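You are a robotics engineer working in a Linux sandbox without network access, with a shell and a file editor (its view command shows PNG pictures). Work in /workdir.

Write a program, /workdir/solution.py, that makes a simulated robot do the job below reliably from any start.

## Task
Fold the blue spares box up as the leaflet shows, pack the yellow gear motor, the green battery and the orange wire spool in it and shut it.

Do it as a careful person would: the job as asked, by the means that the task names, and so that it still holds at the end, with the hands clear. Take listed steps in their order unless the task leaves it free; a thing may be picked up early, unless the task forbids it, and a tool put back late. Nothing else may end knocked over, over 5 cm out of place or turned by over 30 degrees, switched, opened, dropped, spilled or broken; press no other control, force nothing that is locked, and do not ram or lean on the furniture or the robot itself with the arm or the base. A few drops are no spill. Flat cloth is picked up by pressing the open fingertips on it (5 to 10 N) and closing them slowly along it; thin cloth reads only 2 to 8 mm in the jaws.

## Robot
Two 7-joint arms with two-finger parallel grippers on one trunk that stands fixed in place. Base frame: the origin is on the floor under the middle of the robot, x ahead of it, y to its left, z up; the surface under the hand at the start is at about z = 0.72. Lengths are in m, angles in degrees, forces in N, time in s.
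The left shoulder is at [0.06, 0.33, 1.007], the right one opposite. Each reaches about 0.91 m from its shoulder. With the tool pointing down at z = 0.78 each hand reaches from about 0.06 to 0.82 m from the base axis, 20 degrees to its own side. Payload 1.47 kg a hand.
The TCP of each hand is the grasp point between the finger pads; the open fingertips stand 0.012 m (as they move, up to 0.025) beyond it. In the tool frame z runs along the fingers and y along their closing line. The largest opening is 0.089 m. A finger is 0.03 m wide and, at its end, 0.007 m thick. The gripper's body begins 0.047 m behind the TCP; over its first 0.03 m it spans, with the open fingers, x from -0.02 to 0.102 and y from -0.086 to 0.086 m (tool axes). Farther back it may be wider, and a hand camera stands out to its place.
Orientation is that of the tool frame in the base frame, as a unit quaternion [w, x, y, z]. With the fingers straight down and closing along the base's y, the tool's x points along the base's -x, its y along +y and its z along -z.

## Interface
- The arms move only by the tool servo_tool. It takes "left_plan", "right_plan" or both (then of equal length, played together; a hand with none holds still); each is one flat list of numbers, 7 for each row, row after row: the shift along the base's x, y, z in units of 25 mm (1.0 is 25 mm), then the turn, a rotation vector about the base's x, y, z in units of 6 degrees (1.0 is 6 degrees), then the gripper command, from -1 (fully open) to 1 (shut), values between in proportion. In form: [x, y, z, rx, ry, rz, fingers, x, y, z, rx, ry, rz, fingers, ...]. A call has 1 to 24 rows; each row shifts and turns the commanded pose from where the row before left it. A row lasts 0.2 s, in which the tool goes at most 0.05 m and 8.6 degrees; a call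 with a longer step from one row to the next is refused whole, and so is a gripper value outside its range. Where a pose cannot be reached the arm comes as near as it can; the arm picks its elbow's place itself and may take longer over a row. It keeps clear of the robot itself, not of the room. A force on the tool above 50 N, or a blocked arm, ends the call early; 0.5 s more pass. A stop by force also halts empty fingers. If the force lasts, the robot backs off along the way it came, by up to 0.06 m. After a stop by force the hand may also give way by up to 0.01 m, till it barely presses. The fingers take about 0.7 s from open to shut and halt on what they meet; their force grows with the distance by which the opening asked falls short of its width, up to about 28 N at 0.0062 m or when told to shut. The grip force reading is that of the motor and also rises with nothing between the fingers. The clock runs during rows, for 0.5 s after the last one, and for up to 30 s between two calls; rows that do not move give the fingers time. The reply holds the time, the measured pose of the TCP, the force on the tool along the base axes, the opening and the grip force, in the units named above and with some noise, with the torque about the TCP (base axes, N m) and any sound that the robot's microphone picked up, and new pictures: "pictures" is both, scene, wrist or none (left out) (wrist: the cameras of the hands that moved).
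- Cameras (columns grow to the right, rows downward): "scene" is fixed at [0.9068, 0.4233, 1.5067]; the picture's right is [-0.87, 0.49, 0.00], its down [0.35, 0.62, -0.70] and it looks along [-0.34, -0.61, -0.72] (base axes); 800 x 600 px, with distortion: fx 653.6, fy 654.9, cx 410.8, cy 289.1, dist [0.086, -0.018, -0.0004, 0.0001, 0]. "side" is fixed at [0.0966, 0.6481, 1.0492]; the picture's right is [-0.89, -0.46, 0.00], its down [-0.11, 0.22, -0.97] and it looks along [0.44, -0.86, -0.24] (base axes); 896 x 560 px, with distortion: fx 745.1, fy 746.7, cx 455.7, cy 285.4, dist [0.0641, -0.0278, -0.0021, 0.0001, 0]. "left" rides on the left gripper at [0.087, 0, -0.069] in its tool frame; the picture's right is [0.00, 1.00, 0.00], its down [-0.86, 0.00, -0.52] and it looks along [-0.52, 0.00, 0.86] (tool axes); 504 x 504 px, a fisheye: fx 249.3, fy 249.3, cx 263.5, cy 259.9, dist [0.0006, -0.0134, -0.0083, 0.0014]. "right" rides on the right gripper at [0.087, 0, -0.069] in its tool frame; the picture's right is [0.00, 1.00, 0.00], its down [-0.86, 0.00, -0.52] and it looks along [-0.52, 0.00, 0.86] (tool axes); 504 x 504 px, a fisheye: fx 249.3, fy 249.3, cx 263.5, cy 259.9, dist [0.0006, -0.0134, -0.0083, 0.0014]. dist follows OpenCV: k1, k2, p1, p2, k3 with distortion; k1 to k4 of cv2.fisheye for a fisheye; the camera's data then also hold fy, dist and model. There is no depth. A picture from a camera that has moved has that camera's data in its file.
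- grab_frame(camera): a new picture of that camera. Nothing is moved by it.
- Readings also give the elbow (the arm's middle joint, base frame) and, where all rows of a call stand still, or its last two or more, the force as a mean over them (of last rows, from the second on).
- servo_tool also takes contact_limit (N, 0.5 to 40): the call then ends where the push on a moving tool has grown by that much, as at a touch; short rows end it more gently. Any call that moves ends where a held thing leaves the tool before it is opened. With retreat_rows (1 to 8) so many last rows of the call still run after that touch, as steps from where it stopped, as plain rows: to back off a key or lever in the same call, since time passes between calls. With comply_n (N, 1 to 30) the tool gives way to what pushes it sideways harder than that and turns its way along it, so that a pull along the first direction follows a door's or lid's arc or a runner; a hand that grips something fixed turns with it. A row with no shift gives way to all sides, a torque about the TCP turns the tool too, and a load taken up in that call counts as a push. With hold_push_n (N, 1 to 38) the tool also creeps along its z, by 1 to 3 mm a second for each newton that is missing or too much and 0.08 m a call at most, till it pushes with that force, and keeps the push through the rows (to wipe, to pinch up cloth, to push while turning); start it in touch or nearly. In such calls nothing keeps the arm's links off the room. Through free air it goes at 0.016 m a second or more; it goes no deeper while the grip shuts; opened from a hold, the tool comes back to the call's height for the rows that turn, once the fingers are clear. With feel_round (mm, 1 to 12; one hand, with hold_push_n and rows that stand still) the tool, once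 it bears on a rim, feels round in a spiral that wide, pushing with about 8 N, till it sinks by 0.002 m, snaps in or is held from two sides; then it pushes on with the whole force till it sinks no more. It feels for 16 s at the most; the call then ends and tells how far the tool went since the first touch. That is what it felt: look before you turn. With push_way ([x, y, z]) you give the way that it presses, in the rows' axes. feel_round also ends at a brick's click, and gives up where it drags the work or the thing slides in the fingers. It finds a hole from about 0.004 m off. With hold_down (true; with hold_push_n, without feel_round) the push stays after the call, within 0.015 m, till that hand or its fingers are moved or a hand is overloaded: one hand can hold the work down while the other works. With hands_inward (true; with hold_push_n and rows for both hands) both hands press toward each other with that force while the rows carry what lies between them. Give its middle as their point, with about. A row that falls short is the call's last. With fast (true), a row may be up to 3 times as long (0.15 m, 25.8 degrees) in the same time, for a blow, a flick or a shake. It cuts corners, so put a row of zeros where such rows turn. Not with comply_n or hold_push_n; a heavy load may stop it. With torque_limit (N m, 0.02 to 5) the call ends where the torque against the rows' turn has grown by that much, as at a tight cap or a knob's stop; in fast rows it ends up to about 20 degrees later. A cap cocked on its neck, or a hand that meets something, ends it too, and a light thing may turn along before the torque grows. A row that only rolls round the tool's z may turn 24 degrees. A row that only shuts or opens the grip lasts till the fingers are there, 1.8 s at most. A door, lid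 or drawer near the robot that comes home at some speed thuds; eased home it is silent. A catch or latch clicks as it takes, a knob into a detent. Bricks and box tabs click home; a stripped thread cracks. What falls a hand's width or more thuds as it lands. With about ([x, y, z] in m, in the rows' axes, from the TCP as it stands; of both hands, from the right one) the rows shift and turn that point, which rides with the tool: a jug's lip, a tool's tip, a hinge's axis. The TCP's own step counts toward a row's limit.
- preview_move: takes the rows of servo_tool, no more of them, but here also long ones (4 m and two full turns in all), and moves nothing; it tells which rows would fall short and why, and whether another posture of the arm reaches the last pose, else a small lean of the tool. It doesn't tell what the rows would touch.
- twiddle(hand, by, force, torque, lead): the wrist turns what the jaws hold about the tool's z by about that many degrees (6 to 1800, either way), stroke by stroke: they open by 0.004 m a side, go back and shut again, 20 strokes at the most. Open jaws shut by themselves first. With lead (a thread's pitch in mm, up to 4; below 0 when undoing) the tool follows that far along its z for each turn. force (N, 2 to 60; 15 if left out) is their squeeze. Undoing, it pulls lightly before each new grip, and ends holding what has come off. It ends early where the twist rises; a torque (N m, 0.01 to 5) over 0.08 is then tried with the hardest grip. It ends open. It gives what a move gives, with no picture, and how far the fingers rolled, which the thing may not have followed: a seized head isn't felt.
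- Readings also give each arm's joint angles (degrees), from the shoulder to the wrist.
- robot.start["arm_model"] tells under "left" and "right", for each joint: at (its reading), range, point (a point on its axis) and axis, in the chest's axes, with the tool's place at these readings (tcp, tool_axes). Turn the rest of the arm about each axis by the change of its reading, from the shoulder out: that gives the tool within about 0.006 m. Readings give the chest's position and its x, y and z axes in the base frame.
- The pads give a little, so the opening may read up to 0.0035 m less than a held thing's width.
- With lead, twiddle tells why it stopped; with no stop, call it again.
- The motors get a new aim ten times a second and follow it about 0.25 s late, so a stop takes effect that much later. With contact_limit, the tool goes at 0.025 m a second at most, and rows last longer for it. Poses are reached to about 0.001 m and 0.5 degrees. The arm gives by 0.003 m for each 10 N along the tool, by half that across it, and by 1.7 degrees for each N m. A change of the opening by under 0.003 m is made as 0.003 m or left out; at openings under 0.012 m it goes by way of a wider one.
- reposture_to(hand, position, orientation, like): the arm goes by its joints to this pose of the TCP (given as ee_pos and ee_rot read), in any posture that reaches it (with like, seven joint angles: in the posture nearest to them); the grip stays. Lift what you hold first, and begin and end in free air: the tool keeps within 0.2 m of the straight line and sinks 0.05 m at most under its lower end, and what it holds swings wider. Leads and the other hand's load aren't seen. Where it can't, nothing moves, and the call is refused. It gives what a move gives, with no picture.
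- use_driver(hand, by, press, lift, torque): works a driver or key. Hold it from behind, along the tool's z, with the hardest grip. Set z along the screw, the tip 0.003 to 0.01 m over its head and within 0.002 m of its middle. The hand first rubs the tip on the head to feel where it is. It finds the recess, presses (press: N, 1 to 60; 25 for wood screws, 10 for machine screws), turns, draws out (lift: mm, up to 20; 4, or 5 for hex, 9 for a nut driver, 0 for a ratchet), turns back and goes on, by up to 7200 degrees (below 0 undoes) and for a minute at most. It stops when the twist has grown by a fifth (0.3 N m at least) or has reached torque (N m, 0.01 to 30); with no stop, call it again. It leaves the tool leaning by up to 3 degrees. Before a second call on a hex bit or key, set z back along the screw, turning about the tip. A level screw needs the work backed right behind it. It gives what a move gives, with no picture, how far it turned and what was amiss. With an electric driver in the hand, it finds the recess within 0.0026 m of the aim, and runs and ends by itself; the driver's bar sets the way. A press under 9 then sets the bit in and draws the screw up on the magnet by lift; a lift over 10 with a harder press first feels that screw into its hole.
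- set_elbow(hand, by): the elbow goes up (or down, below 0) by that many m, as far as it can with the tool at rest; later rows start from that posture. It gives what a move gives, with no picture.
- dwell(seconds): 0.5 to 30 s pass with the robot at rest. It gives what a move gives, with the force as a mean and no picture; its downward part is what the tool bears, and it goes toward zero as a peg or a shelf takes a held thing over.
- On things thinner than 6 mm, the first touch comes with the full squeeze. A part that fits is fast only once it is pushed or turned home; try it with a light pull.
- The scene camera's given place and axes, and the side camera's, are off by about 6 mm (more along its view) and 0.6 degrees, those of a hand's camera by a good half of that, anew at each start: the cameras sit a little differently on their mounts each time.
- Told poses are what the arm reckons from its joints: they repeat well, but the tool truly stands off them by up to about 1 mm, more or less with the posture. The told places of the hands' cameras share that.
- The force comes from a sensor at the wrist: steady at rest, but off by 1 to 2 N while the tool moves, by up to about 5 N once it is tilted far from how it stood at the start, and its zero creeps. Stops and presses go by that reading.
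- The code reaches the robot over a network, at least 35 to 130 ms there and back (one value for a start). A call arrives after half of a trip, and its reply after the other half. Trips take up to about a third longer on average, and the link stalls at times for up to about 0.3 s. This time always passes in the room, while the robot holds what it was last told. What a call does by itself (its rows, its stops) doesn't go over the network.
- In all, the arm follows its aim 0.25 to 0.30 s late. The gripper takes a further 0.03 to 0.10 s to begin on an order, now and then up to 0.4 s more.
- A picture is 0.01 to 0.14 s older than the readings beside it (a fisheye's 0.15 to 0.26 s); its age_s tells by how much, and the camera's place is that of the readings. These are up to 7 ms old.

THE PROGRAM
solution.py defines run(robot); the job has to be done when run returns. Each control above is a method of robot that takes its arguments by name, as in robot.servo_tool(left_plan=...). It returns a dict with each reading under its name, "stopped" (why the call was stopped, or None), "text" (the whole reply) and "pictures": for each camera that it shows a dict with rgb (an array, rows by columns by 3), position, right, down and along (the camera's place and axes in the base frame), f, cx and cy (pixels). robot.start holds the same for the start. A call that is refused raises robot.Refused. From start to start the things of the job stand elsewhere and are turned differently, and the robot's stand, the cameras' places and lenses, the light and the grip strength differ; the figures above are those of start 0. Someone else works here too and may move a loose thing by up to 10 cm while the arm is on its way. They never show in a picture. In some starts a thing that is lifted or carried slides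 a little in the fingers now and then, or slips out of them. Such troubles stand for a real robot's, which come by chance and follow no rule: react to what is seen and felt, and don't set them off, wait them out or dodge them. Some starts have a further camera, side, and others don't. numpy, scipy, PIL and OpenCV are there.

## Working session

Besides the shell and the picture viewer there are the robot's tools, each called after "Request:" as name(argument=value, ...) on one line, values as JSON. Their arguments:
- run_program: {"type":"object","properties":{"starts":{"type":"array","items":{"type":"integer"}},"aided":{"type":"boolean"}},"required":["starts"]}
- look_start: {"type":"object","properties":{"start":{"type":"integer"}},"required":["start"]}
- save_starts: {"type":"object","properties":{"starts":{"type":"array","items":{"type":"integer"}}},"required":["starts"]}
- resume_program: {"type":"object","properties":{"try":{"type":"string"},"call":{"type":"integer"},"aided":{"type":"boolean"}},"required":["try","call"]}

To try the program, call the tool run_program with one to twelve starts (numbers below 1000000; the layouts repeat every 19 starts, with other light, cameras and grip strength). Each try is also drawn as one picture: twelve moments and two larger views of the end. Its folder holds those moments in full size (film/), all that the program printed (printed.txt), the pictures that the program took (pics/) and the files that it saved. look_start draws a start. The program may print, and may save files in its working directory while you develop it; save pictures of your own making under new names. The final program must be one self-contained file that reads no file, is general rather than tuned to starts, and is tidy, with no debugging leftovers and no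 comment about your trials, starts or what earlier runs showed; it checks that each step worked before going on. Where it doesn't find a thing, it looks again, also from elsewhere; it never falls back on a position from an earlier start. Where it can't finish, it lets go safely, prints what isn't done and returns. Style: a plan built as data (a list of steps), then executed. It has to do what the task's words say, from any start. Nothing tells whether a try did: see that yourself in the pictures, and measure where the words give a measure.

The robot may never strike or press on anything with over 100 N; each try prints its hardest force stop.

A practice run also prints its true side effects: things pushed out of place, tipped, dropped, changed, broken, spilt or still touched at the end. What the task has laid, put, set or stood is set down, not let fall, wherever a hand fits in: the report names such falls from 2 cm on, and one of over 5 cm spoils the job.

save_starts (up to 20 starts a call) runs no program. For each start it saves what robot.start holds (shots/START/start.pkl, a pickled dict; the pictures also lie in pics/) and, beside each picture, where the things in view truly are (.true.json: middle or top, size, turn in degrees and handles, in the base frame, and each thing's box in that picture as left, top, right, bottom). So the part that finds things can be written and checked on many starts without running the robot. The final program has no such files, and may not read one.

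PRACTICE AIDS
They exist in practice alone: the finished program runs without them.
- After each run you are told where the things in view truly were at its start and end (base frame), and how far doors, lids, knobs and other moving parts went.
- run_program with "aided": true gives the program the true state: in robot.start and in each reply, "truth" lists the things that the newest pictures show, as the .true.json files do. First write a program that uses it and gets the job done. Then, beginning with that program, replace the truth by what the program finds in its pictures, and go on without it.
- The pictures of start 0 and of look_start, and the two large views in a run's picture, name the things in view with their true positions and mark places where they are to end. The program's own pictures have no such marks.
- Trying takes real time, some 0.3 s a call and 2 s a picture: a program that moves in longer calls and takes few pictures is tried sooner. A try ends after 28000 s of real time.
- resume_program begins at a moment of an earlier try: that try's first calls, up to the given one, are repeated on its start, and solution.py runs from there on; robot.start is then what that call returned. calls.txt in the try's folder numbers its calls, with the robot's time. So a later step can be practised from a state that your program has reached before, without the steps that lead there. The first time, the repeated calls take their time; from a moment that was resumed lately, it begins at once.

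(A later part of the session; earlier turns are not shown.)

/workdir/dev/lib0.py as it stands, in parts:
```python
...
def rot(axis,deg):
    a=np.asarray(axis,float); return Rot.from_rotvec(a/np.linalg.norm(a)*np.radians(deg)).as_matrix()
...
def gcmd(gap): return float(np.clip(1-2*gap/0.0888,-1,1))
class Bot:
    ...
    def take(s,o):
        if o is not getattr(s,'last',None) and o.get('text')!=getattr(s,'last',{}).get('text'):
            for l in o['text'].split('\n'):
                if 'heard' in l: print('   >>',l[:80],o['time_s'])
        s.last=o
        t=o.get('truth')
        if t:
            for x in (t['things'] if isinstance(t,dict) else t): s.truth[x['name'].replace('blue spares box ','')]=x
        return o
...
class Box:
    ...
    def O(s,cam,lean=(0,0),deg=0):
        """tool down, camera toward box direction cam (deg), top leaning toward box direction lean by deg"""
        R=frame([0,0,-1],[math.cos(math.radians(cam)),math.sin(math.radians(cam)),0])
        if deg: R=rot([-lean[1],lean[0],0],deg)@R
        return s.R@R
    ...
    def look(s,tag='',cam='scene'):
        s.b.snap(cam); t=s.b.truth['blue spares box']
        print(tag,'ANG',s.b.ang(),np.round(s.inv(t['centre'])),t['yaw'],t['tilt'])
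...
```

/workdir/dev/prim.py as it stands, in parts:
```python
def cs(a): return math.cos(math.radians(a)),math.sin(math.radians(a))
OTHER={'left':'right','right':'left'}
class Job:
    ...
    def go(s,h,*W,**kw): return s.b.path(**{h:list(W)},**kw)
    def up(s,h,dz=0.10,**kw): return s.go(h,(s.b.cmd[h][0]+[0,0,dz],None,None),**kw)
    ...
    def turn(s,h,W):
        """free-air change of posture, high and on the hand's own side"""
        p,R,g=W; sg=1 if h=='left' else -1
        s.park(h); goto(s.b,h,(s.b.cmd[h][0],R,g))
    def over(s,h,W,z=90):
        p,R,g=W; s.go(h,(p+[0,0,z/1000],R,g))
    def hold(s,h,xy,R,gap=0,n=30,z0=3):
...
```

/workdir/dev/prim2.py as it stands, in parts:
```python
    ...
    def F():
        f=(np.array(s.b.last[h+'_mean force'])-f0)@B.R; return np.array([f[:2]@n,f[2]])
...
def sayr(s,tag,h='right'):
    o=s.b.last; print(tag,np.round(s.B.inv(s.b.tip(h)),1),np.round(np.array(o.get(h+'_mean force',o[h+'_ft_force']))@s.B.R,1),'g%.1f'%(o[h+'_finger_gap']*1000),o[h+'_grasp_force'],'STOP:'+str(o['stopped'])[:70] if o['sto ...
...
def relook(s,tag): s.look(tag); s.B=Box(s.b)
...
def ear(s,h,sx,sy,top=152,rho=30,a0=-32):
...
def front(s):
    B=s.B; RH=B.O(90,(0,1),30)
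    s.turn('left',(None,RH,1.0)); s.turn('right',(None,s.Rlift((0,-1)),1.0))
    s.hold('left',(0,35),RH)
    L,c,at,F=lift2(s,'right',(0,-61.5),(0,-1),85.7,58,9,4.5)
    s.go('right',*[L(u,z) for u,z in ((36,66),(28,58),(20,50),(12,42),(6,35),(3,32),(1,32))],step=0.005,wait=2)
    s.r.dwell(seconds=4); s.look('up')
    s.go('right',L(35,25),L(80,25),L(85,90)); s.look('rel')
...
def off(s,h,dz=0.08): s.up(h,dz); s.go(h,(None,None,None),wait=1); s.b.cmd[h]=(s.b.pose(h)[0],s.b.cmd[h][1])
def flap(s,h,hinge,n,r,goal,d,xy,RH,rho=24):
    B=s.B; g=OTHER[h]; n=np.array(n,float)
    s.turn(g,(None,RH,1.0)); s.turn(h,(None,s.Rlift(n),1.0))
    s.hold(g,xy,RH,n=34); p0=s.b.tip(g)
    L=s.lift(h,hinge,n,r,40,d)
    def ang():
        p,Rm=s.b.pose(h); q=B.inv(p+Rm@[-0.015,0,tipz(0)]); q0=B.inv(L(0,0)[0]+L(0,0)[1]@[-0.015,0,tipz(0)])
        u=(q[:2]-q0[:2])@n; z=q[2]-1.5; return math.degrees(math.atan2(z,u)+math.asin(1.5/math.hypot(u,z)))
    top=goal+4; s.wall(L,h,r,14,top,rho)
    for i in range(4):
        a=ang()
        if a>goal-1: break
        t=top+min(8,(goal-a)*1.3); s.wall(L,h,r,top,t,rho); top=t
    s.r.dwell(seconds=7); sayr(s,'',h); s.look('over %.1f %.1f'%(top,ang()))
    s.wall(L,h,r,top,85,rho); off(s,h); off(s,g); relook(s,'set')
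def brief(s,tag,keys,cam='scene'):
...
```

Request:
resume_program(try="runs/038_start11", call=440, aided=true)

```text
start 11: the program ran to its end; ended at 872 s after 56 calls; force stops 0; side effects: none; picture: runs/039_start11/film.png
truly, at the start (base frame, m): blue spares box middle [0.48, -0.029, 0.721], turned -16.0 degrees; yellow gear motor middle [0.617, -0.308, 0.735], turned 180.0 degrees; blue spares box inside top [0.481, -0.027, 0.723], turned -16.0 degrees; green battery middle [0.531, -0.306, 0.733], turned 90.0 degrees; orange wire spool middle [0.444, -0.305, 0.738], turned 90.0 degrees; blue spares box back wall middle [0.503, 0.051, 0.721], turned to -0.0 degrees (shut 90.0, open 0.0); blue spares box left back ear middle [0.404, 0.077, 0.721], turned to 0.0 degrees (shut 90.0, open 0.0); blue spares box left side middle [0.382, -0.001, 0.721], turned to 0.0 degrees (shut 90.0, open 0.0); blue spares box lid middle [0.523, 0.125, 0.721], turned to -0.0 degrees (shut 90.0, open 0.0); blue spares box front wall middle [0.458, -0.108, 0.721], turned to -0.0 degrees (shut 90.0, open 0.0); blue spares box left lid wing middle [0.435, 0.152, 0.721], turned to 0.0 degrees (shut 90.0, open 0.0); blue spares box right back ear middle [0.6, 0.022, 0.721], turned to 0.0 degrees (shut 90.0, open 0.0); blue spares box right side middle [0.579, -0.056, 0.721], turned to 0.0 degrees (shut 90.0, open 0.0); blue spares box left front ear middle [0.359, -0.082, 0.721], turned to -0.0 degrees (shut 90.0, open 0.0); blue spares box wall top middle [0.452, -0.131, 0.721], turned to -0.0 degrees (shut 90.0, open 0.0); blue spares box right lid wing middle [0.613, 0.102, 0.721], turned to 0.0 degrees (shut 90.0, open 0.0)
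truly, at the end (base frame, m): blue spares box middle [0.477, -0.044, 0.721], turned -16.0 degrees; yellow gear motor middle [0.617, -0.308, 0.735], turned 180.0 degrees; blue spares box inside top [0.477, -0.042, 0.723], turned -16.0 degrees; green battery middle [0.531, -0.306, 0.733], turned 90.0 degrees; orange wire spool middle [0.444, -0.305, 0.738], turned 90.0 degrees; blue spares box lid flap middle [0.487, -0.007, 0.854], turned to 102.2 degrees (shut 90.0, open 0.0); blue spares box wall top middle [0.461, -0.1, 0.762], turned to 93.5 degrees (shut 90.0, open 0.0); blue spares box front wall middle [0.46, -0.104, 0.742], turned to 89.3 degrees (shut 90.0, open 0.0); blue spares box inner wall middle [0.462, -0.097, 0.742], turned to 85.5 degrees (shut 90.0, open 0.0); blue spares box lid middle [0.496, 0.023, 0.808], turned to 55.1 degrees (shut 90.0, open 0.0); blue spares box right lid wing middle [0.564, -0.011, 0.806], turned to 97.5 degrees (shut 90.0, open 0.0); blue spares box left lid wing middle [0.417, 0.029, 0.806], turned to 90.5 degrees (shut 90.0, open 0.0); blue spares box left side middle [0.399, -0.022, 0.742], turned to 91.3 degrees (shut 90.0, open 0.0); blue spares box right side middle [0.555, -0.066, 0.742], turned to 89.6 degrees (shut 90.0, open 0.0); blue spares box left back ear middle [0.437, 0.027, 0.741], turned to 90.6 degrees (shut 90.0, open 0.0); blue spares box right back ear middle [0.549, -0.003, 0.742], turned to 87.2 degrees (shut 90.0, open 0.0)
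truly, parts that move: blue spares box back wall turns from 90 (shut) to 0 (open) degrees: -0 at the start, -0 to 90.8 on the way, 84.8 at the end; blue spares box left back ear turns from 90 (shut) to 0 (open) degrees: 0 at the start, 0 to 93.2 on the way, 90.6 at the end; blue spares box left side turns from 90 (shut) to 0 (open) degrees: 0 at the start, 0 to 91.5 on the way, 91.3 at the end; blue spares box lid turns from 90 (shut) to 0 (open) degrees: -0 at the start, -0 to 93.2 on the way, 55.1 at the end; blue spares box front wall turns from 90 (shut) to 0 (open) degrees: -0 at the start, -0 to 90.6 on the way, 89.3 at the end; blue spares box left lid wing turns from 90 (shut) to 0 (open) degrees: 0 at the start, 0 to 96.2 on the way, 90.5 at the end; blue spares box right back ear turns from 90 (shut) to 0 (open) degrees: 0 at the start, 0 to 92.1 on the way, 87.2 at the end; blue spares box right side turns from 90 (shut) to 0 (open) degrees: 0 at the start, 0 to 89.7 on the way, 89.6 at the end
0 - 33.6 90.5 97.5 85.9 93.1 - [0. 0. 1.] lidpivot [-0. 88. 33.]
hold [  0.6 -64.8  41.9] [-1.4 -1.4  5.4] g0.0 21.6 
55 [-0.4 17.3 76.4] [0.4 0.3 0.9] g0.0 23.0 
 89.6 54.9 90.5 97.5 85.9 93.0 89.5 [1. 0. 1.] lidpivot [-0. 62. 42.]
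60 [ 0.3 15.4 73.5] [-0.3  1.   1.7] g0.0 21.5 
 90.6 57.1 90.5 97.5 85.9 93.0 90.1 [1. 0. 1.] lidpivot [ 0. 61. 42.]
65 [ 0.3 13.5 70.2] [-0.5  1.5  1.7] g0.0 22.4 
 90.7 62.3 90.5 97.5 85.9 93.0 90.1 [1. 0. 1.] lidpivot [ 0. 61. 42.]
70 [ 0.7 12.2 68.1] [-0.1  2.6  3.5] g0.0 22.3 
 90.7 65.1 90.5 97.5 93.6 93.0 90.5 [1. 0. 1.] lidpivot [ 0. 61. 42.]
73 [ 0.6 11.2 66.3] [0.2 2.9 3.7] g0.0 21.6 
 90.7 68.3 90.5 97.5 100.0 93.0 90.6 [1. 0. 1.] lidpivot [ 0. 61. 42.]
76 [-0.3  8.4 63.1] [0.7 1.7 2.1] g0.0 22.2 
 90.6 73.7 90.5 97.5 102.4 93.0 90.6 [1. 0. 1.] lidpivot [ 0. 61. 42.]
79 [ 0.3  7.8 61. ] [-0.9  1.2  1.9] g0.0 21.4 
 90.7 76.7 90.5 97.5 102.4 93.0 90.6 [1. 0. 1.] lidpivot [ 0. 61. 42.]
82 [ 0.6  7.1 59.8] [-0.   1.4  2.5] g0.0 22.2 
 90.7 78.1 90.5 97.5 102.4 93.0 90.6 [1. 0. 1.] lidpivot [ 0. 61. 42.]
85 [-0.   6.2 56.6] [0.6 1.  1.5] g0.0 22.2 
 90.6 82.6 90.5 97.5 102.3 93.0 90.6 [1. 0. 1.] lidpivot [ 0. 61. 42.]
88 [ 0.5  4.9 54. ] [-0.4  0.6  1.6] g0.0 22.3 
 90.6 85.9 90.5 97.5 102.3 93.0 90.0 [1. 0. 1.] lidpivot [ 0. 61. 42.]
90 [ 0.2  4.5 53. ] [0.1 1.2 1.8] g0.0 22.1 
 90.6 87.7 90.5 97.5 102.3 93.0 90.1 [1. 0. 1.] lidpivot [ 0. 61. 42.]
92 [-0.   3.5 51.2] [0.5 0.8 1.4] g0.0 21.7 
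 90.6 89.7 90.5 97.5 102.3 93.0 90.1 [1. 0. 1.] lidpivot [ 0. 61. 42.]
94 [-0.   3.3 49.7] [ 0.3 -0.2  1.7] g0.0 21.7 
 90.6 91.5 90.5 97.5 102.3 93.0 90.0 [1. 0. 1.] lidpivot [ 0. 61. 42.]
96 [-0.3  2.9 48.3] [0.3 1.  2.1] g0.0 22.4 
 90.6 93.2 90.5 97.5 102.3 93.0 90.1 [1. 0. 1.] lidpivot [ 0. 61. 42.]
rel 84.8 77.3 90.5 97.5 102.2 90.7 89.1 [1. 0. 1.] lidpivot [-0. 66. 42.]
rel 84.8? 55.1 90.5 97.5 102.2 90.6 89.1? [1. 0. 1.] lidpivot [ 0. 86. 34.]
 84.8? 55.1 90.5 97.5 102.2 90.6 89.1? [1. 0. 1.] lidpivot [ 0. 86. 34.]
 84.8? 55.1 90.5 97.5 102.2 90.6 89.1? [1. 0. 1.] lidpivot [ 0. 86. 34.]
```

```bash
cd /workdir
awk '$1>226 && ($4!="servo_tool"){printf "%s:%s:%s ", $1,$2,$4}' runs/030_start11/calls.txt
```

```text
229:422.9:reposture_to 232:428.1:reposture_to 256:467.7:dwell 263:488.6:dwell 264:488.8:grab_frame 270:497.8:grab_frame 273:502.7:reposture_to 276:512.4:reposture_to 300:553.3:dwell 307:573.9:dwell 308:574.0:grab_frame 314:582.6:grab_frame 317:590.7:reposture_to 320:596.7:reposture_to 344:637.2:dwell 350:656.9:dwell 351:657.0:grab_frame 357:665.6:grab_frame 358:665.7:grab_frame 359:665.9:grab_frame 
```

```bash
cd /workdir; cat >> dev/prim2.py <<'E'
def pinchraise(s,h='left',sx=-1,top=60):
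    B=s.B; R0=B.O(90,(0,1),45); G=24
    s.turn(h,(None,R0,gcmd(G/1000)))
    def W(a,g):
        Q=rot([1,0,0],a); p=np.array([0,61.5,1.5])+Q@(np.array([sx*75,158,17])-[0,61.5,1.5]); R=B.R@Q@B.R.T@R0
        return (B.W(p,R,3)[0],R,gcmd(g/1000))
    s.over(h,W(0,G),60); s.go(h,W(0,G),wait=1); s.go(h,W(0,0),wait=5)
    s.go(h,*[W(a,0) for a in range(5,top+1,5)]); s.r.dwell(seconds=6); s.go(h,*[W(a,0) for a in range(top-5,34,-5)],wait=2); s.look('')
    s.go(h,W(35,G),wait=4); s.go(h,(s.b.cmd[h][0]-s.b.cmd[h][1][:,2]*0.07,None,None)); s.up(h,0.05)
def shut(s,h='left',yr=-51.5,start=(170,30,123,33,25),back=82):
    B=s.B; g=OTHER[h]
    RH=B.O(-90,(0,-1),20); R=B.O(90,(0,1),40)
    s.turn(g,(None,RH,1.0)); s.turn(h,(None,R,1.0)); s.go(h,(None,None,1.0),wait=3)
    G=lambda y,z:B.W((0,y,z),RH,0,(-15,0,0))
    s.over(g,G(yr,55),50); s.go(g,G(yr,55),wait=2); s.go(g,G(yr,40),step=0.002,contact_limit=4); s.up(g,-0.003,wait=2); sayr(s,'hold')
    L=lambda u,z,R=R:B.W((0,61.5+u,z),R,0,(-15,0,0))
    s.over(h,L(*start[:2]),80); s.go(h,L(*start[:2]),L(*start[2:4]),step=0.01)
    s.go(h,*[L(r*cs(a)[0]+1.5*cs(a)[1],1.5+r*cs(a)[1]) for a,r in zip(range(start[4],91,5),np.linspace(127,112,20))],step=0.008)
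    for a in (15,30,45,55,60,65,70,73,76,79,82,85,88,90,92,94,96):
        c,n=cs(a); t=40-a*0.1; Ra=B.O(90,(0,1),t)
        low=max(0,30*(math.sin(math.radians(t))*n-math.cos(math.radians(t))*c))
        o=s.go(h,L(-70*n+(1.5+low)*c,43.5+70*c+(1.5+low)*n,Ra),step=0.004,wait=2)
        if a in(60,70,76,82,85,88,92,96): sayr(s,a,h); s.look('')
        if a==back: s.go(g,(s.b.cmd[g][0]+B.R@[0,-0.004,0],None,None),wait=1)
        if s.b.F(h)[2]>20: break
    s.b.take(s.r.dwell(seconds=2))
    s.up(h,0.02); s.look('rel'); s.up(h,0.12); s.look('rel'); off(s,g); s.b.take(s.r.dwell(seconds=5)); s.look('',('scene','side'))
E
cat > dev/e22.py <<'E'
K=('back wall','lid','left lid wing','right lid wing','lid flap','left back ear','right back ear')
def run(robot):
    s=Job(robot); B=s.B; h='left'
    flap(s,'left',(0,216.6),(0,1),32.9,130,17,(0,148),B.O(0,(0,-1),35)); B=s.B
    RH=B.O(-90,(0,-1),30)
    s.turn('right',(None,RH,1.0)); s.turn(h,(None,B.O(90),1.0))
    s.hold('right',(0,0),RH,n=25); sayr(s,'hold')
    ear(s,h,-1,1,top=150,a0=45); s.look('ear'); s.up(h,0.05)
    pinchraise(s); off(s,'right',0.1); relook(s,'rel')
    shut(s)
E
cat dev/lib0.py dev/prim.py dev/prim2.py dev/e22.py > solution.py
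```

```text
(no output)
```

Request:
resume_program(try="runs/030_start11", call=314, aided=true)

```text
start 11: the program ran to its end; ended at 797 s after 121 calls; force stops 1, the hardest at 50 N; side effects: none; picture: runs/040_start11/film.png
truly, at the start (base frame, m): blue spares box middle [0.48, -0.029, 0.721], turned -16.0 degrees; yellow gear motor middle [0.617, -0.308, 0.735], turned 180.0 degrees; blue spares box inside top [0.481, -0.027, 0.723], turned -16.0 degrees; green battery middle [0.531, -0.306, 0.733], turned 90.0 degrees; orange wire spool middle [0.444, -0.305, 0.738], turned 90.0 degrees; blue spares box back wall middle [0.503, 0.051, 0.721], turned to -0.0 degrees (shut 90.0, open 0.0); blue spares box left back ear middle [0.404, 0.077, 0.721], turned to 0.0 degrees (shut 90.0, open 0.0); blue spares box left side middle [0.382, -0.001, 0.721], turned to 0.0 degrees (shut 90.0, open 0.0); blue spares box lid middle [0.523, 0.125, 0.721], turned to -0.0 degrees (shut 90.0, open 0.0); blue spares box front wall middle [0.458, -0.108, 0.721], turned to -0.0 degrees (shut 90.0, open 0.0); blue spares box left lid wing middle [0.435, 0.152, 0.721], turned to 0.0 degrees (shut 90.0, open 0.0); blue spares box right back ear middle [0.6, 0.022, 0.721], turned to 0.0 degrees (shut 90.0, open 0.0); blue spares box right side middle [0.579, -0.056, 0.721], turned to 0.0 degrees (shut 90.0, open 0.0); blue spares box left front ear middle [0.359, -0.082, 0.721], turned to -0.0 degrees (shut 90.0, open 0.0); blue spares box wall top middle [0.452, -0.131, 0.721], turned to -0.0 degrees (shut 90.0, open 0.0); blue spares box right lid wing middle [0.613, 0.102, 0.721], turned to 0.0 degrees (shut 90.0, open 0.0)
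truly, at the end (base frame, m): blue spares box middle [0.474, -0.046, 0.721], turned -16.0 degrees; yellow gear motor middle [0.617, -0.308, 0.735], turned 180.0 degrees; blue spares box inside top [0.475, -0.044, 0.723], turned -16.0 degrees; green battery middle [0.531, -0.306, 0.733], turned 90.0 degrees; orange wire spool middle [0.444, -0.305, 0.738], turned 90.0 degrees; blue spares box lid flap middle [0.496, 0.031, 0.871], turned to 74.5 degrees (shut 90.0, open 0.0); blue spares box wall top middle [0.459, -0.102, 0.763], turned to 87.9 degrees (shut 90.0, open 0.0); blue spares box front wall middle [0.458, -0.105, 0.742], turned to 89.3 degrees (shut 90.0, open 0.0); blue spares box inner wall middle [0.46, -0.098, 0.743], turned to 91.1 degrees (shut 90.0, open 0.0); blue spares box right front ear middle [0.513, -0.117, 0.742], turned to 89.5 degrees (shut 90.0, open 0.0); blue spares box left front ear middle [0.405, -0.087, 0.741], turned to 89.5 degrees (shut 90.0, open 0.0); blue spares box lid middle [0.499, 0.042, 0.81], turned to 35.9 degrees (shut 90.0, open 0.0); blue spares box right lid wing middle [0.567, 0.008, 0.813], turned to 97.6 degrees (shut 90.0, open 0.0); blue spares box left lid wing middle [0.421, 0.049, 0.813], turned to 90.2 degrees (shut 90.0, open 0.0); blue spares box right side middle [0.553, -0.068, 0.742], turned to 88.9 degrees (shut 90.0, open 0.0); blue spares box left side middle [0.396, -0.024, 0.742], turned to 91.4 degrees (shut 90.0, open 0.0)
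truly, parts that move: blue spares box back wall turns from 90 (shut) to 0 (open) degrees: -0 at the start, -0.2 to 90.9 on the way, 90.3 at the end; blue spares box left back ear turns from 90 (shut) to 0 (open) degrees: 0 at the start, -30.2 to 160.6 on the way, 95.5 at the end; blue spares box left side turns from 90 (shut) to 0 (open) degrees: 0 at the start, 0 to 147 on the way, 91.4 at the end; blue spares box lid turns from 90 (shut) to 0 (open) degrees: -0 at the start, -0.4 to 64.7 on the way, 35.9 at the end; blue spares box front wall turns from 90 (shut) to 0 (open) degrees: -0 at the start, -0.1 to 91.5 on the way, 89.3 at the end; blue spares box left lid wing turns from 90 (shut) to 0 (open) degrees: 0 at the start, 0 to 161.5 on the way, 90.2 at the end; blue spares box right back ear turns from 90 (shut) to 0 (open) degrees: 0 at the start, -32.2 to 148 on the way, 89.7 at the end; blue spares box right side turns from 90 (shut) to 0 (open) degrees: 0 at the start, 0 to 147.5 on the way, 88.9 at the end
regrip -1.4
 [  0.2 215.4  20.7] [-1.   2.9  2.4] g0.0 21.7 
over 134.0 130.9 -0.2 0.2 96.1 97.6 131.4 73.0 86.8 [1. 0. 2.] lidpivot [  0. 103.   1.]
set -0.1 0.1 96.1 97.6 77.2 73.0 86.8 [-2. -5.  2.] lidpivot [-2. 98.  1.]
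hold [ 0.2 -0.9  9.5] [-0.3  0.4 24.6] g0.0 22.2 
  ear 0.1 0.1? 96.2 97.6? 77.2? 160.3 86.8 [1. 1. 1.]
ear 0.1 0.1? 96.2 97.6? 77.2? 95.5 86.8 [1. 1. 1.]
 58.3? -0.3 90.3 97.6? 77.1 95.5 86.7? [1. 0. 1.] lidpivot [ 2. 95. 25.]
rel 27.5 -0.4? 90.3 97.6? 77.1? 95.5 86.7 [ 1. -1.  1.]
hold [ -0.  -65.4  41.7] [-1.7 -1.9  5.6] g0.0 21.3 
60 [ 0.5 15.6 73.1] [-0.3  2.4  1.8] g0.0 22.2 
 90.8 57.6 90.2 97.6 77.1 95.5 90.2? [1. 1. 1.] lidpivot [ 1. 62. 42.]
70 [ 0.9 13.9 70.4] [-3.7  6.  10.1] g0.0 21.6 
 90.8 61.1 90.2 97.6 76.4 95.5 90.2? [1. 0. 1.] lidpivot [ 1. 61. 42.]
76 [ 1.6 13.1 69.9] [-5.7  9.3 16. ] g0.0 21.8 
 90.9 61.3 90.2 97.6 75.4 95.7 90.2? [2. 1. 1.] lidpivot [ 2. 61. 42.]
82 [ 2.3 12.2 69.6] [-7.8 10.9 22.7] g0.0 22.0 
 90.9 61.7 90.2 97.6 73.9 96.0 90.2? [ 2. -0.  1.] lidpivot [ 2. 61. 42.]
85 [ 2.8 10.9 67.5] [-8.2 11.  22.9] g0.0 21.7 
 90.9 64.7 90.2 97.6 63.5 96.0 90.2? [ 2. -0.  1.] lidpivot [ 4. 60. 42.]
rel 90.3 59.5 90.2 97.6 74.4 96.0? 89.7 [-0. -6.  1.] lidpivot [ 1. 55. 42.]
rel 90.3? 35.9 90.2? 97.6 74.5 95.5 89.7? [-0. -6.  1.] lidpivot [ 1. 82. 33.]
 90.3? 35.9 90.2 97.6 74.5 95.5? 89.7? [-0. -6.  1.] lidpivot [ 1. 82. 33.]
 90.3? 35.9 90.2 97.6 74.5 95.5? 89.7? [-0. -6.  1.] lidpivot [ 1. 82. 33.]
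```

```bash
cd /workdir
sed -i 's/32.9,130,17/32.9,143,17/' dev/e22.py; cat dev/lib0.py dev/prim.py dev/prim2.py dev/e22.py > solution.py
```

```text
(no output)
```

Request:
resume_program(try="runs/030_start11", call=314, aided=true)

```text
start 11: the program ran to its end; ended at 803 s after 129 calls; force stops 0; side effects: none; picture: runs/041_start11/film.png
truly, at the start (base frame, m): blue spares box middle [0.48, -0.029, 0.721], turned -16.0 degrees; yellow gear motor middle [0.617, -0.308, 0.735], turned 180.0 degrees; blue spares box inside top [0.481, -0.027, 0.723], turned -16.0 degrees; green battery middle [0.531, -0.306, 0.733], turned 90.0 degrees; orange wire spool middle [0.444, -0.305, 0.738], turned 90.0 degrees; blue spares box back wall middle [0.503, 0.051, 0.721], turned to -0.0 degrees (shut 90.0, open 0.0); blue spares box left back ear middle [0.404, 0.077, 0.721], turned to 0.0 degrees (shut 90.0, open 0.0); blue spares box left side middle [0.382, -0.001, 0.721], turned to 0.0 degrees (shut 90.0, open 0.0); blue spares box lid middle [0.523, 0.125, 0.721], turned to -0.0 degrees (shut 90.0, open 0.0); blue spares box front wall middle [0.458, -0.108, 0.721], turned to -0.0 degrees (shut 90.0, open 0.0); blue spares box left lid wing middle [0.435, 0.152, 0.721], turned to 0.0 degrees (shut 90.0, open 0.0); blue spares box right back ear middle [0.6, 0.022, 0.721], turned to 0.0 degrees (shut 90.0, open 0.0); blue spares box right side middle [0.579, -0.056, 0.721], turned to 0.0 degrees (shut 90.0, open 0.0); blue spares box left front ear middle [0.359, -0.082, 0.721], turned to -0.0 degrees (shut 90.0, open 0.0); blue spares box wall top middle [0.452, -0.131, 0.721], turned to -0.0 degrees (shut 90.0, open 0.0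); blue spares box right lid wing middle [0.613, 0.102, 0.721], turned to 0.0 degrees (shut 90.0, open 0.0)
truly, at the end (base frame, m): blue spares box middle [0.476, -0.039, 0.721], turned -15.0 degrees; yellow gear motor middle [0.617, -0.308, 0.735], turned 180.0 degrees; blue spares box inside top [0.477, -0.037, 0.723], turned -15.0 degrees; green battery middle [0.531, -0.306, 0.733], turned 90.0 degrees; orange wire spool middle [0.444, -0.305, 0.738], turned 90.0 degrees; blue spares box lid flap middle [0.487, -0.002, 0.858], turned to 86.7 degrees (shut 90.0, open 0.0); blue spares box wall top middle [0.461, -0.095, 0.763], turned to 88.1 degrees (shut 90.0, open 0.0); blue spares box front wall middle [0.46, -0.099, 0.742], turned to 89.3 degrees (shut 90.0, open 0.0); blue spares box inner wall middle [0.462, -0.092, 0.743], turned to 90.9 degrees (shut 90.0, open 0.0); blue spares box lid middle [0.495, 0.029, 0.808], turned to 54.8 degrees (shut 90.0, open 0.0); blue spares box left lid wing middle [0.417, 0.035, 0.806], turned to 90.5 degrees (shut 90.0, open 0.0); blue spares box right lid wing middle [0.563, -0.006, 0.806], turned to 97.5 degrees (shut 90.0, open 0.0); blue spares box left side middle [0.398, -0.018, 0.742], turned to 91.4 degrees (shut 90.0, open 0.0); blue spares box right side middle [0.555, -0.061, 0.742], turned to 89.4 degrees (shut 90.0, open 0.0); blue spares box left back ear middle [0.436, 0.033, 0.741], turned to 89.6 degrees (shut 90.0, open 0.0); blue spares box right back ear middle [0.548, 0.003, 0.742], turned to 87.2 degrees (shut 90.0, open 0.0)
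truly, parts that move: blue spares box back wall turns from 90 (shut) to 0 (open) degrees: -0 at the start, -0.2 to 90.8 on the way, 84.7 at the end; blue spares box left back ear turns from 90 (shut) to 0 (open) degrees: 0 at the start, 0 to 158.4 on the way, 89.6 at the end; blue spares box left side turns from 90 (shut) to 0 (open) degrees: 0 at the start, 0 to 91.6 on the way, 91.4 at the end; blue spares box lid turns from 90 (shut) to 0 (open) degrees: -0 at the start, -0.6 to 92.7 on the way, 54.8 at the end; blue spares box front wall turns from 90 (shut) to 0 (open) degrees: -0 at the start, -0 to 89.3 on the way, 89.3 at the end; blue spares box left lid wing turns from 90 (shut) to 0 (open) degrees: 0 at the start, 0 to 100.7 on the way, 90.5 at the end; blue spares box right back ear turns from 90 (shut) to 0 (open) degrees: 0 at the start, 0 to 92.2 on the way, 87.2 at the end; blue spares box right side turns from 90 (shut) to 0 (open) degrees: 0 at the start, 0 to 89.4 on the way, 89.4 at the end
regrip -2.9
 [  1.1 210.3  17.4] [-1.1  3.3  1.7] g0.0 21.5 
over 147.0 142.9 -0.2 0.2 96.1 97.6 146.5 73.0 86.8 [1. 0. 2.] lidpivot [  0. 103.   1.]
set -0.1 0.1 96.1 97.6 86.6 73.0 86.8 [-2. -5.  2.] lidpivot [-3. 99.  1.]
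hold [0.9 0.2 9.6] [-0.8 -0.9 24.8] g0.0 22.2 
  ear 0.1 -0.0 96.2 97.6 86.5? 158.2 86.8 [-0.  1.  1.] lidpivot [  0. 104.   1.]
ear 0.1 -0.0 96.2 97.6? 86.5 94.5 86.8 [-0.  1.  1.] lidpivot [  0. 104.   1.]
 36.0 -0.5 90.5 97.6? 86.5 94.5 86.7 [1. 0. 1.] lidpivot [ 1. 96. 25.]
rel 27.3 -0.5 90.5 97.6? 86.5 94.5 86.7 [0. 0. 1.] lidpivot [ 1. 98. 20.]
hold [  0.5 -65.7  41.5] [-1.8 -1.6  5.4] g0.0 21.8 
60 [ 0.6 16.  73.6] [-0.1  2.1  1.4] g0.0 21.9 
 90.7 56.6 90.5 97.6 86.5 94.5 91.4 [2. 1. 1.] lidpivot [ 2. 62. 42.]
70 [ 0.4 12.5 69.1] [-1.   2.8  5.1] g0.0 22.5 
 90.8 64.0 90.5 97.6 86.9 94.5 91.9 [2. 1. 1.] lidpivot [ 2. 62. 42.]
76 [ 0.6  9.9 63. ] [-0.9  2.9  4.1] g0.0 22.4 
 90.7 73.2 90.5 97.6 98.2 94.5 92.2 [2. 1. 1.] lidpivot [ 2. 62. 42.]
82 [ 0.4  7.5 59.8] [-0.1  1.5  2.1] g0.0 22.2 
 90.7 78.5 90.5 97.6 97.2 94.5 90.5 [2. 1. 1.] lidpivot [ 2. 62. 42.]
85 [-0.3  6.2 57.1] [0.8 0.5 1.9] g0.0 21.5 
 90.6 82.0 90.5 97.6 95.9 94.4 90.3 [1. 0. 1.] lidpivot [ 2. 62. 42.]
88 [ 0.3  5.  54.3] [-0.5  0.8  0.8] g0.0 22.0 
 90.6 85.9 90.5 97.6 93.6 94.4 90.0 [1. 0. 1.] lidpivot [ 2. 62. 42.]
92 [ 0.1  4.4 51.2] [0.6 0.8 1.5] g0.0 22.2 
 90.5 89.7 90.5 97.6 90.6 94.4 89.9 [1. 0. 1.] lidpivot [ 2. 62. 42.]
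96 [-0.2  2.8 48.5] [0.1 0.9 3.2] g0.0 21.7 
 90.6 92.7 90.5 97.6 87.6 94.4 90.1 [1. 0. 1.] lidpivot [ 2. 62. 42.]
rel 84.7 76.9 90.5 97.5 86.8 89.6 89.1 [1. 0. 1.] lidpivot [ 2. 66. 42.]
rel 84.7? 54.8 90.5 97.5 86.7 89.6 87.2 [1. 0. 1.] lidpivot [ 1. 87. 34.]
 84.7? 54.8 90.5 97.5 86.7 89.6 87.2 [1. 0. 1.] lidpivot [ 1. 87. 34.]
 84.7? 54.8 90.5 97.5 86.7 89.6 87.2 [1. 0. 1.] lidpivot [ 1. 87. 34.]
```

```bash
cd /workdir
cat >> dev/prim2.py <<'E'
def shut2(s,h='left',start=(120,60,35),S=42):
    B=s.B; g=OTHER[h]
    RH=B.O(-90,(0,-1),30); R=B.O(90,(0,1),35)
    s.turn(g,(None,RH,1.0)); s.turn(h,(None,R,1.0)); s.go(h,(None,None,1.0),wait=3)
    G=lambda y,z,R=RH:B.W((0,y,z),R,0,(-15,0,0))
    s.over(g,G(-58,55),50); s.go(g,G(-58,55),wait=2); s.go(g,G(-58,40),step=0.002,contact_limit=4); s.up(g,-0.003,wait=2); sayr(s,'hold')
    L=lambda u,z,R=R:B.W((0,61.5+u,z),R,0,(-15,0,0))
    s.over(h,L(*start[:2]),80); s.go(h,L(*start[:2]))
    s.go(h,*[L(r*cs(a)[0]+1.5*cs(a)[1],1.5+r*cs(a)[1]) for a,r in zip(np.linspace(start[2],90,12),np.linspace(120,42+S,12))],step=0.008)
    def W(a):
        c,n=cs(a); t=35-a*0.3; Ra=B.O(90,(0,1),t)
        low=max(0,30*(math.sin(math.radians(t))*n-math.cos(math.radians(t))*c))
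        e=S if low==0 else S+30*(math.sin(math.radians(t))*c+math.cos(math.radians(t))*n)
        return L(-e*n+(1.5+low)*c,42.5+e*c+(1.5+low)*n,Ra) if False else L(-S*n+(1.5+low)*c,42.5+S*c+(1.5+low)*n,Ra)
    s.go(h,*[W(a) for a in range(8,65,8)],step=0.004,wait=2); sayr(s,'64',h); s.look('')
    RV=B.O(-90,(0,-1),6)
    s.go(g,G(-62,52),G(-75,50,RV),wait=1); s.look('free')
    for y in (-66,-60,-55,-51):
        s.go(g,G(y,47,RV),step=0.003,wait=2); sayr(s,y,g); s.look('')
    for a in (72,80,86,90,94,98,102):
        o=s.go(h,W(a),step=0.004,wait=2); sayr(s,a,h); s.look('')
        if a==80: s.go(g,G(-62,47,RV),wait=1)
        if s.b.F(h)[2]>18: break
    s.b.take(s.r.dwell(seconds=6))
    s.up(h,0.03); s.look('rel'); s.up(h,0.12); s.look('rel'); off(s,g); s.b.take(s.r.dwell(seconds=20)); s.look('',('scene','side'))
E
cat > dev/e23.py <<'E'
K=('back wall','lid','left lid wing','right lid wing','lid flap','left back ear','right back ear')
def run(robot):
    s=Job(robot); shut2(s)
E
cat dev/lib0.py dev/prim.py dev/prim2.py dev/e23.py > solution.py; tail -1 runs/040_start11/calls.txt
```

```text
435 796.6 s grab_frame
```

Request:
resume_program(try="runs/040_start11", call=435, aided=true)

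```text
start 11: the program ran to its end; ended at 876 s after 51 calls; force stops 1, the hardest at 50 N; side effects: none; picture: runs/042_start11/film.png
truly, at the start (base frame, m): blue spares box middle [0.48, -0.029, 0.721], turned -16.0 degrees; yellow gear motor middle [0.617, -0.308, 0.735], turned 180.0 degrees; blue spares box inside top [0.481, -0.027, 0.723], turned -16.0 degrees; green battery middle [0.531, -0.306, 0.733], turned 90.0 degrees; orange wire spool middle [0.444, -0.305, 0.738], turned 90.0 degrees; blue spares box back wall middle [0.503, 0.051, 0.721], turned to -0.0 degrees (shut 90.0, open 0.0); blue spares box left back ear middle [0.404, 0.077, 0.721], turned to 0.0 degrees (shut 90.0, open 0.0); blue spares box left side middle [0.382, -0.001, 0.721], turned to 0.0 degrees (shut 90.0, open 0.0); blue spares box lid middle [0.523, 0.125, 0.721], turned to -0.0 degrees (shut 90.0, open 0.0); blue spares box front wall middle [0.458, -0.108, 0.721], turned to -0.0 degrees (shut 90.0, open 0.0); blue spares box left lid wing middle [0.435, 0.152, 0.721], turned to 0.0 degrees (shut 90.0, open 0.0); blue spares box right back ear middle [0.6, 0.022, 0.721], turned to 0.0 degrees (shut 90.0, open 0.0); blue spares box right side middle [0.579, -0.056, 0.721], turned to 0.0 degrees (shut 90.0, open 0.0); blue spares box left front ear middle [0.359, -0.082, 0.721], turned to -0.0 degrees (shut 90.0, open 0.0); blue spares box wall top middle [0.452, -0.131, 0.721], turned to -0.0 degrees (shut 90.0, open 0.0); blue spares box right lid wing middle [0.613, 0.102, 0.721], turned to 0.0 degrees (shut 90.0, open 0.0)
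truly, at the end (base frame, m): blue spares box middle [0.464, -0.091, 0.721], turned -16.0 degrees; yellow gear motor middle [0.617, -0.308, 0.735], turned 180.0 degrees; blue spares box inside top [0.464, -0.089, 0.723], turned -16.0 degrees; green battery middle [0.531, -0.306, 0.733], turned 90.0 degrees; orange wire spool middle [0.444, -0.305, 0.738], turned 90.0 degrees; blue spares box lid flap middle [0.476, -0.049, 0.864], turned to 77.6 degrees (shut 90.0, open 0.0); blue spares box wall top middle [0.448, -0.147, 0.763], turned to 87.8 degrees (shut 90.0, open 0.0); blue spares box lid middle [0.484, -0.02, 0.809], turned to 51.0 degrees (shut 90.0, open 0.0); blue spares box inner wall middle [0.449, -0.144, 0.743], turned to 91.2 degrees (shut 90.0, open 0.0); blue spares box front wall middle [0.447, -0.151, 0.742], turned to 89.3 degrees (shut 90.0, open 0.0); blue spares box left lid wing middle [0.406, -0.014, 0.808], turned to 90.2 degrees (shut 90.0, open 0.0); blue spares box right lid wing middle [0.552, -0.055, 0.808], turned to 97.5 degrees (shut 90.0, open 0.0); blue spares box left side middle [0.386, -0.069, 0.742], turned to 91.3 degrees (shut 90.0, open 0.0); blue spares box right side middle [0.543, -0.113, 0.742], turned to 88.9 degrees (shut 90.0, open 0.0); blue spares box left back ear middle [0.424, -0.02, 0.741], turned to 90.8 degrees (shut 90.0, open 0.0); blue spares box right back ear middle [0.536, -0.05, 0.742], turned to 87.1 degrees (shut 90.0, open 0.0)
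truly, parts that move: blue spares box back wall turns from 90 (shut) to 0 (open) degrees: -0 at the start, -0.2 to 90.9 on the way, 52.5 at the end; blue spares box left back ear turns from 90 (shut) to 0 (open) degrees: 0 at the start, 0 to 160.6 on the way, 90.8 at the end; blue spares box left side turns from 90 (shut) to 0 (open) degrees: 0 at the start, 0 to 91.6 on the way, 91.3 at the end; blue spares box lid turns from 90 (shut) to 0 (open) degrees: -0 at the start, -0.4 to 85.9 on the way, 51 at the end; blue spares box front wall turns from 90 (shut) to 0 (open) degrees: -0 at the start, -0 to 89.3 on the way, 89.3 at the end; blue spares box left lid wing turns from 90 (shut) to 0 (open) degrees: 0 at the start, 0 to 98.6 on the way, 90.2 at the end; blue spares box right back ear turns from 90 (shut) to 0 (open) degrees: 0 at the start, 0 to 94.9 on the way, 87.1 at the end; blue spares box right side turns from 90 (shut) to 0 (open) degrees: 0 at the start, 0 to 88.9 on the way, 88.9 at the end
hold [  0.6 -70.8  37.5] [-1.6 -1.7  5.8] g0.0 21.6 
64 [ 0.3 38.8 58.1] [-0.5  0.9  1.3] g0.0 22.4 
 90.6 63.8 90.2 97.5 74.5 95.5 90.1 [1. 1. 1.] lidpivot [ 1. 63. 42.]
free 90.6 62.9 90.2 97.5 74.5 95.5 90.0 [1. 0. 1.] lidpivot [ 0. 60. 42.]
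-66 [ -0.8 -81.4  45.1] [ 0.5 -0.1 -0.4] g0.0 23.0 
 90.6 63.0 90.2 97.5 74.5 95.5 90.0 [1. 0. 1.] lidpivot [ 0. 60. 42.]
-60 [ -0.9 -74.6  44.8] [ 0.6 -0.7 -0.5] g0.0 21.7 
 90.4 62.8 90.2 97.5 76.4 95.5 89.8 [1. 0. 1.] lidpivot [ 1. 62. 42.]
-55 [ -0.8 -70.8  44.7] [ 0.5 -1.6 -0.5] g0.0 21.9 
 90.4 61.6 90.2 97.5 84.6 95.5 89.8 [1. 0. 1.] lidpivot [ 1. 62. 42.]
-51 [ -0.9 -66.3  45. ] [ 0.1 -2.  -0.4] g0.0 22.4 
 90.6 60.4 90.2 97.5 93.4 95.5 90.0 [ 1. -1.  1.] lidpivot [ 1. 61. 42.]
72 [ 1.2 37.2 55.7] [-0.5  1.7  5.1] g0.0 22.0 
 90.6 67.3 90.2 97.5 100.8 95.5 90.0 [ 1. -1.  1.] lidpivot [ 1. 61. 42.]
80 [ 1.2 35.2 50.4] [-0.1  1.5  4.3] g0.0 22.0 
 90.6 75.8 90.2 97.5 102.0 95.5 90.1 [ 1. -1.  1.] lidpivot [ 1. 61. 42.]
86 [ 1.  34.3 47.9] [-0.5  1.4  3.7] g0.0 22.4 
 90.6 80.3 90.2 97.5 96.5 95.5 90.1 [ 1. -1.  1.] lidpivot [ 1. 61. 42.]
90 [ 0.6 33.8 47.7] [-0.7  1.   4. ] g0.0 22.4 
 90.6 81.5 90.2 97.5 96.1 95.5 90.0 [ 1. -1.  1.] lidpivot [ 0. 60. 42.]
94 [ 0.8 33.6 46.5] [-1.2  0.9  5.5] g0.0 22.2 
 90.5 83.3 90.2 97.5 95.1 95.5 89.8 [ 1. -1.  1.] lidpivot [ 1. 61. 42.]
98 [ 1.  33.5 45.9] [-2.2  1.   7.3] g0.0 22.6 
 90.6 84.6 90.2 97.5 94.5 95.5 90.0 [ 1. -1.  1.] lidpivot [ 1. 61. 42.]
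102 [ 1.1 33.2 45.2] [-2.4  1.   7.7] g0.0 22.3 
 90.6 85.7 90.2 97.5 93.8 95.5 90.0 [ 1. -1.  1.] lidpivot [ 2. 60. 42.]
rel 63.3 59.0 90.2 97.5 77.7 90.8 87.2 [  4. -42.   1.] lidpivot [ 2. 39. 38.]
rel 52.5 51.0 90.2 97.5? 77.6 90.8 87.1 [  3. -46.   1.] lidpivot [ 2. 40. 34.]
 52.5? 51.0 90.2 97.5 77.6 90.8 87.1 [  3. -46.   1.] lidpivot [ 2. 40. 34.]
 52.5? 51.0 90.2 97.5 77.6 90.8 87.1 [  3. -46.   1.] lidpivot [ 2. 40. 34.]
```

```bash
cd /workdir
python - <<'E'
s=open('/workdir/dev/lib0.py').read()
s=s.replace("""                if 'heard' in l: print('   >>',l[:80],o['time_s'])""","""                if 'heard' in l: print('   >>',l[:80],o['time_s'])
            if o.get('stopped') and 'touch' not in str(o['stopped']) and 'contact' not in str(o['stopped']): print('   !!',str(o['stopped'])[:100],o['time_s'])""")
open('/workdir/dev/lib0.py','w').write(s)
s=open('/workdir/dev/prim2.py').read()
s=s.replace("def shut2(s,h='left',start=(120,60,35),S=42):","def shut2(s,h='left',start=(170,30,123,33,25),S=62):")
s=s.replace("""    s.over(h,L(*start[:2]),80); s.go(h,L(*start[:2]))
    s.go(h,*[L(r*cs(a)[0]+1.5*cs(a)[1],1.5+r*cs(a)[1]) for a,r in zip(np.linspace(start[2],90,12),np.linspace(120,42+S,12))],step=0.008)""","""    s.over(h,L(*start[:2]),80); s.go(h,L(*start[:2]),L(*start[2:4]),step=0.01)
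    s.go(h,*[L(r*cs(a)[0]+1.5*cs(a)[1],1.5+r*cs(a)[1]) for a,r in zip(np.linspace(start[4],90,12),np.linspace(125,42+S,12))],step=0.008)""")
s=s.replace("t=35-a*0.3; Ra","t=35-a*0.2; Ra")
s=s.replace("for a in range(8,65,8)],step=0.004,wait=2); sayr(s,'64',h)","for a in range(4,69,8)],step=0.004,wait=2); sayr(s,'68',h)")
s=s.replace("""    s.go(g,G(-62,52),G(-75,50,RV),wait=1); s.look('free')
    for y in (-66,-60,-55,-51):
        s.go(g,G(y,47,RV),step=0.003,wait=2); sayr(s,y,g); s.look('')
    for a in (72,80,86,90,94,98,102):""","""    s.go(g,G(-66,52),G(-80,58,RV),wait=1); s.look('free')
    for y,z in ((-71,58),(-65,51),(-58,47),(-51,46.5)):
        s.go(g,G(y,z,RV),step=0.003,wait=2); sayr(s,y,g); s.look('')
    for a in (74,80,86,90,94,98,102,106):""")
open('/workdir/dev/prim2.py','w').write(s)
s=open('/workdir/dev/e22.py').read().replace('32.9,143,17','32.9,98,17').replace('shut(s)','shut2(s)')
open('/workdir/dev/e22.py','w').write(s)
E
sed -i 's/s.wall(L,h,r,top,85,rho); off(s,h); off(s,g)/s.wall(L,h,r,top,goal*0.5,rho); off(s,h); off(s,g)/' dev/prim2.py
cat dev/lib0.py dev/prim.py dev/prim2.py dev/e22.py > solution.py
```

```text
(no output)
```

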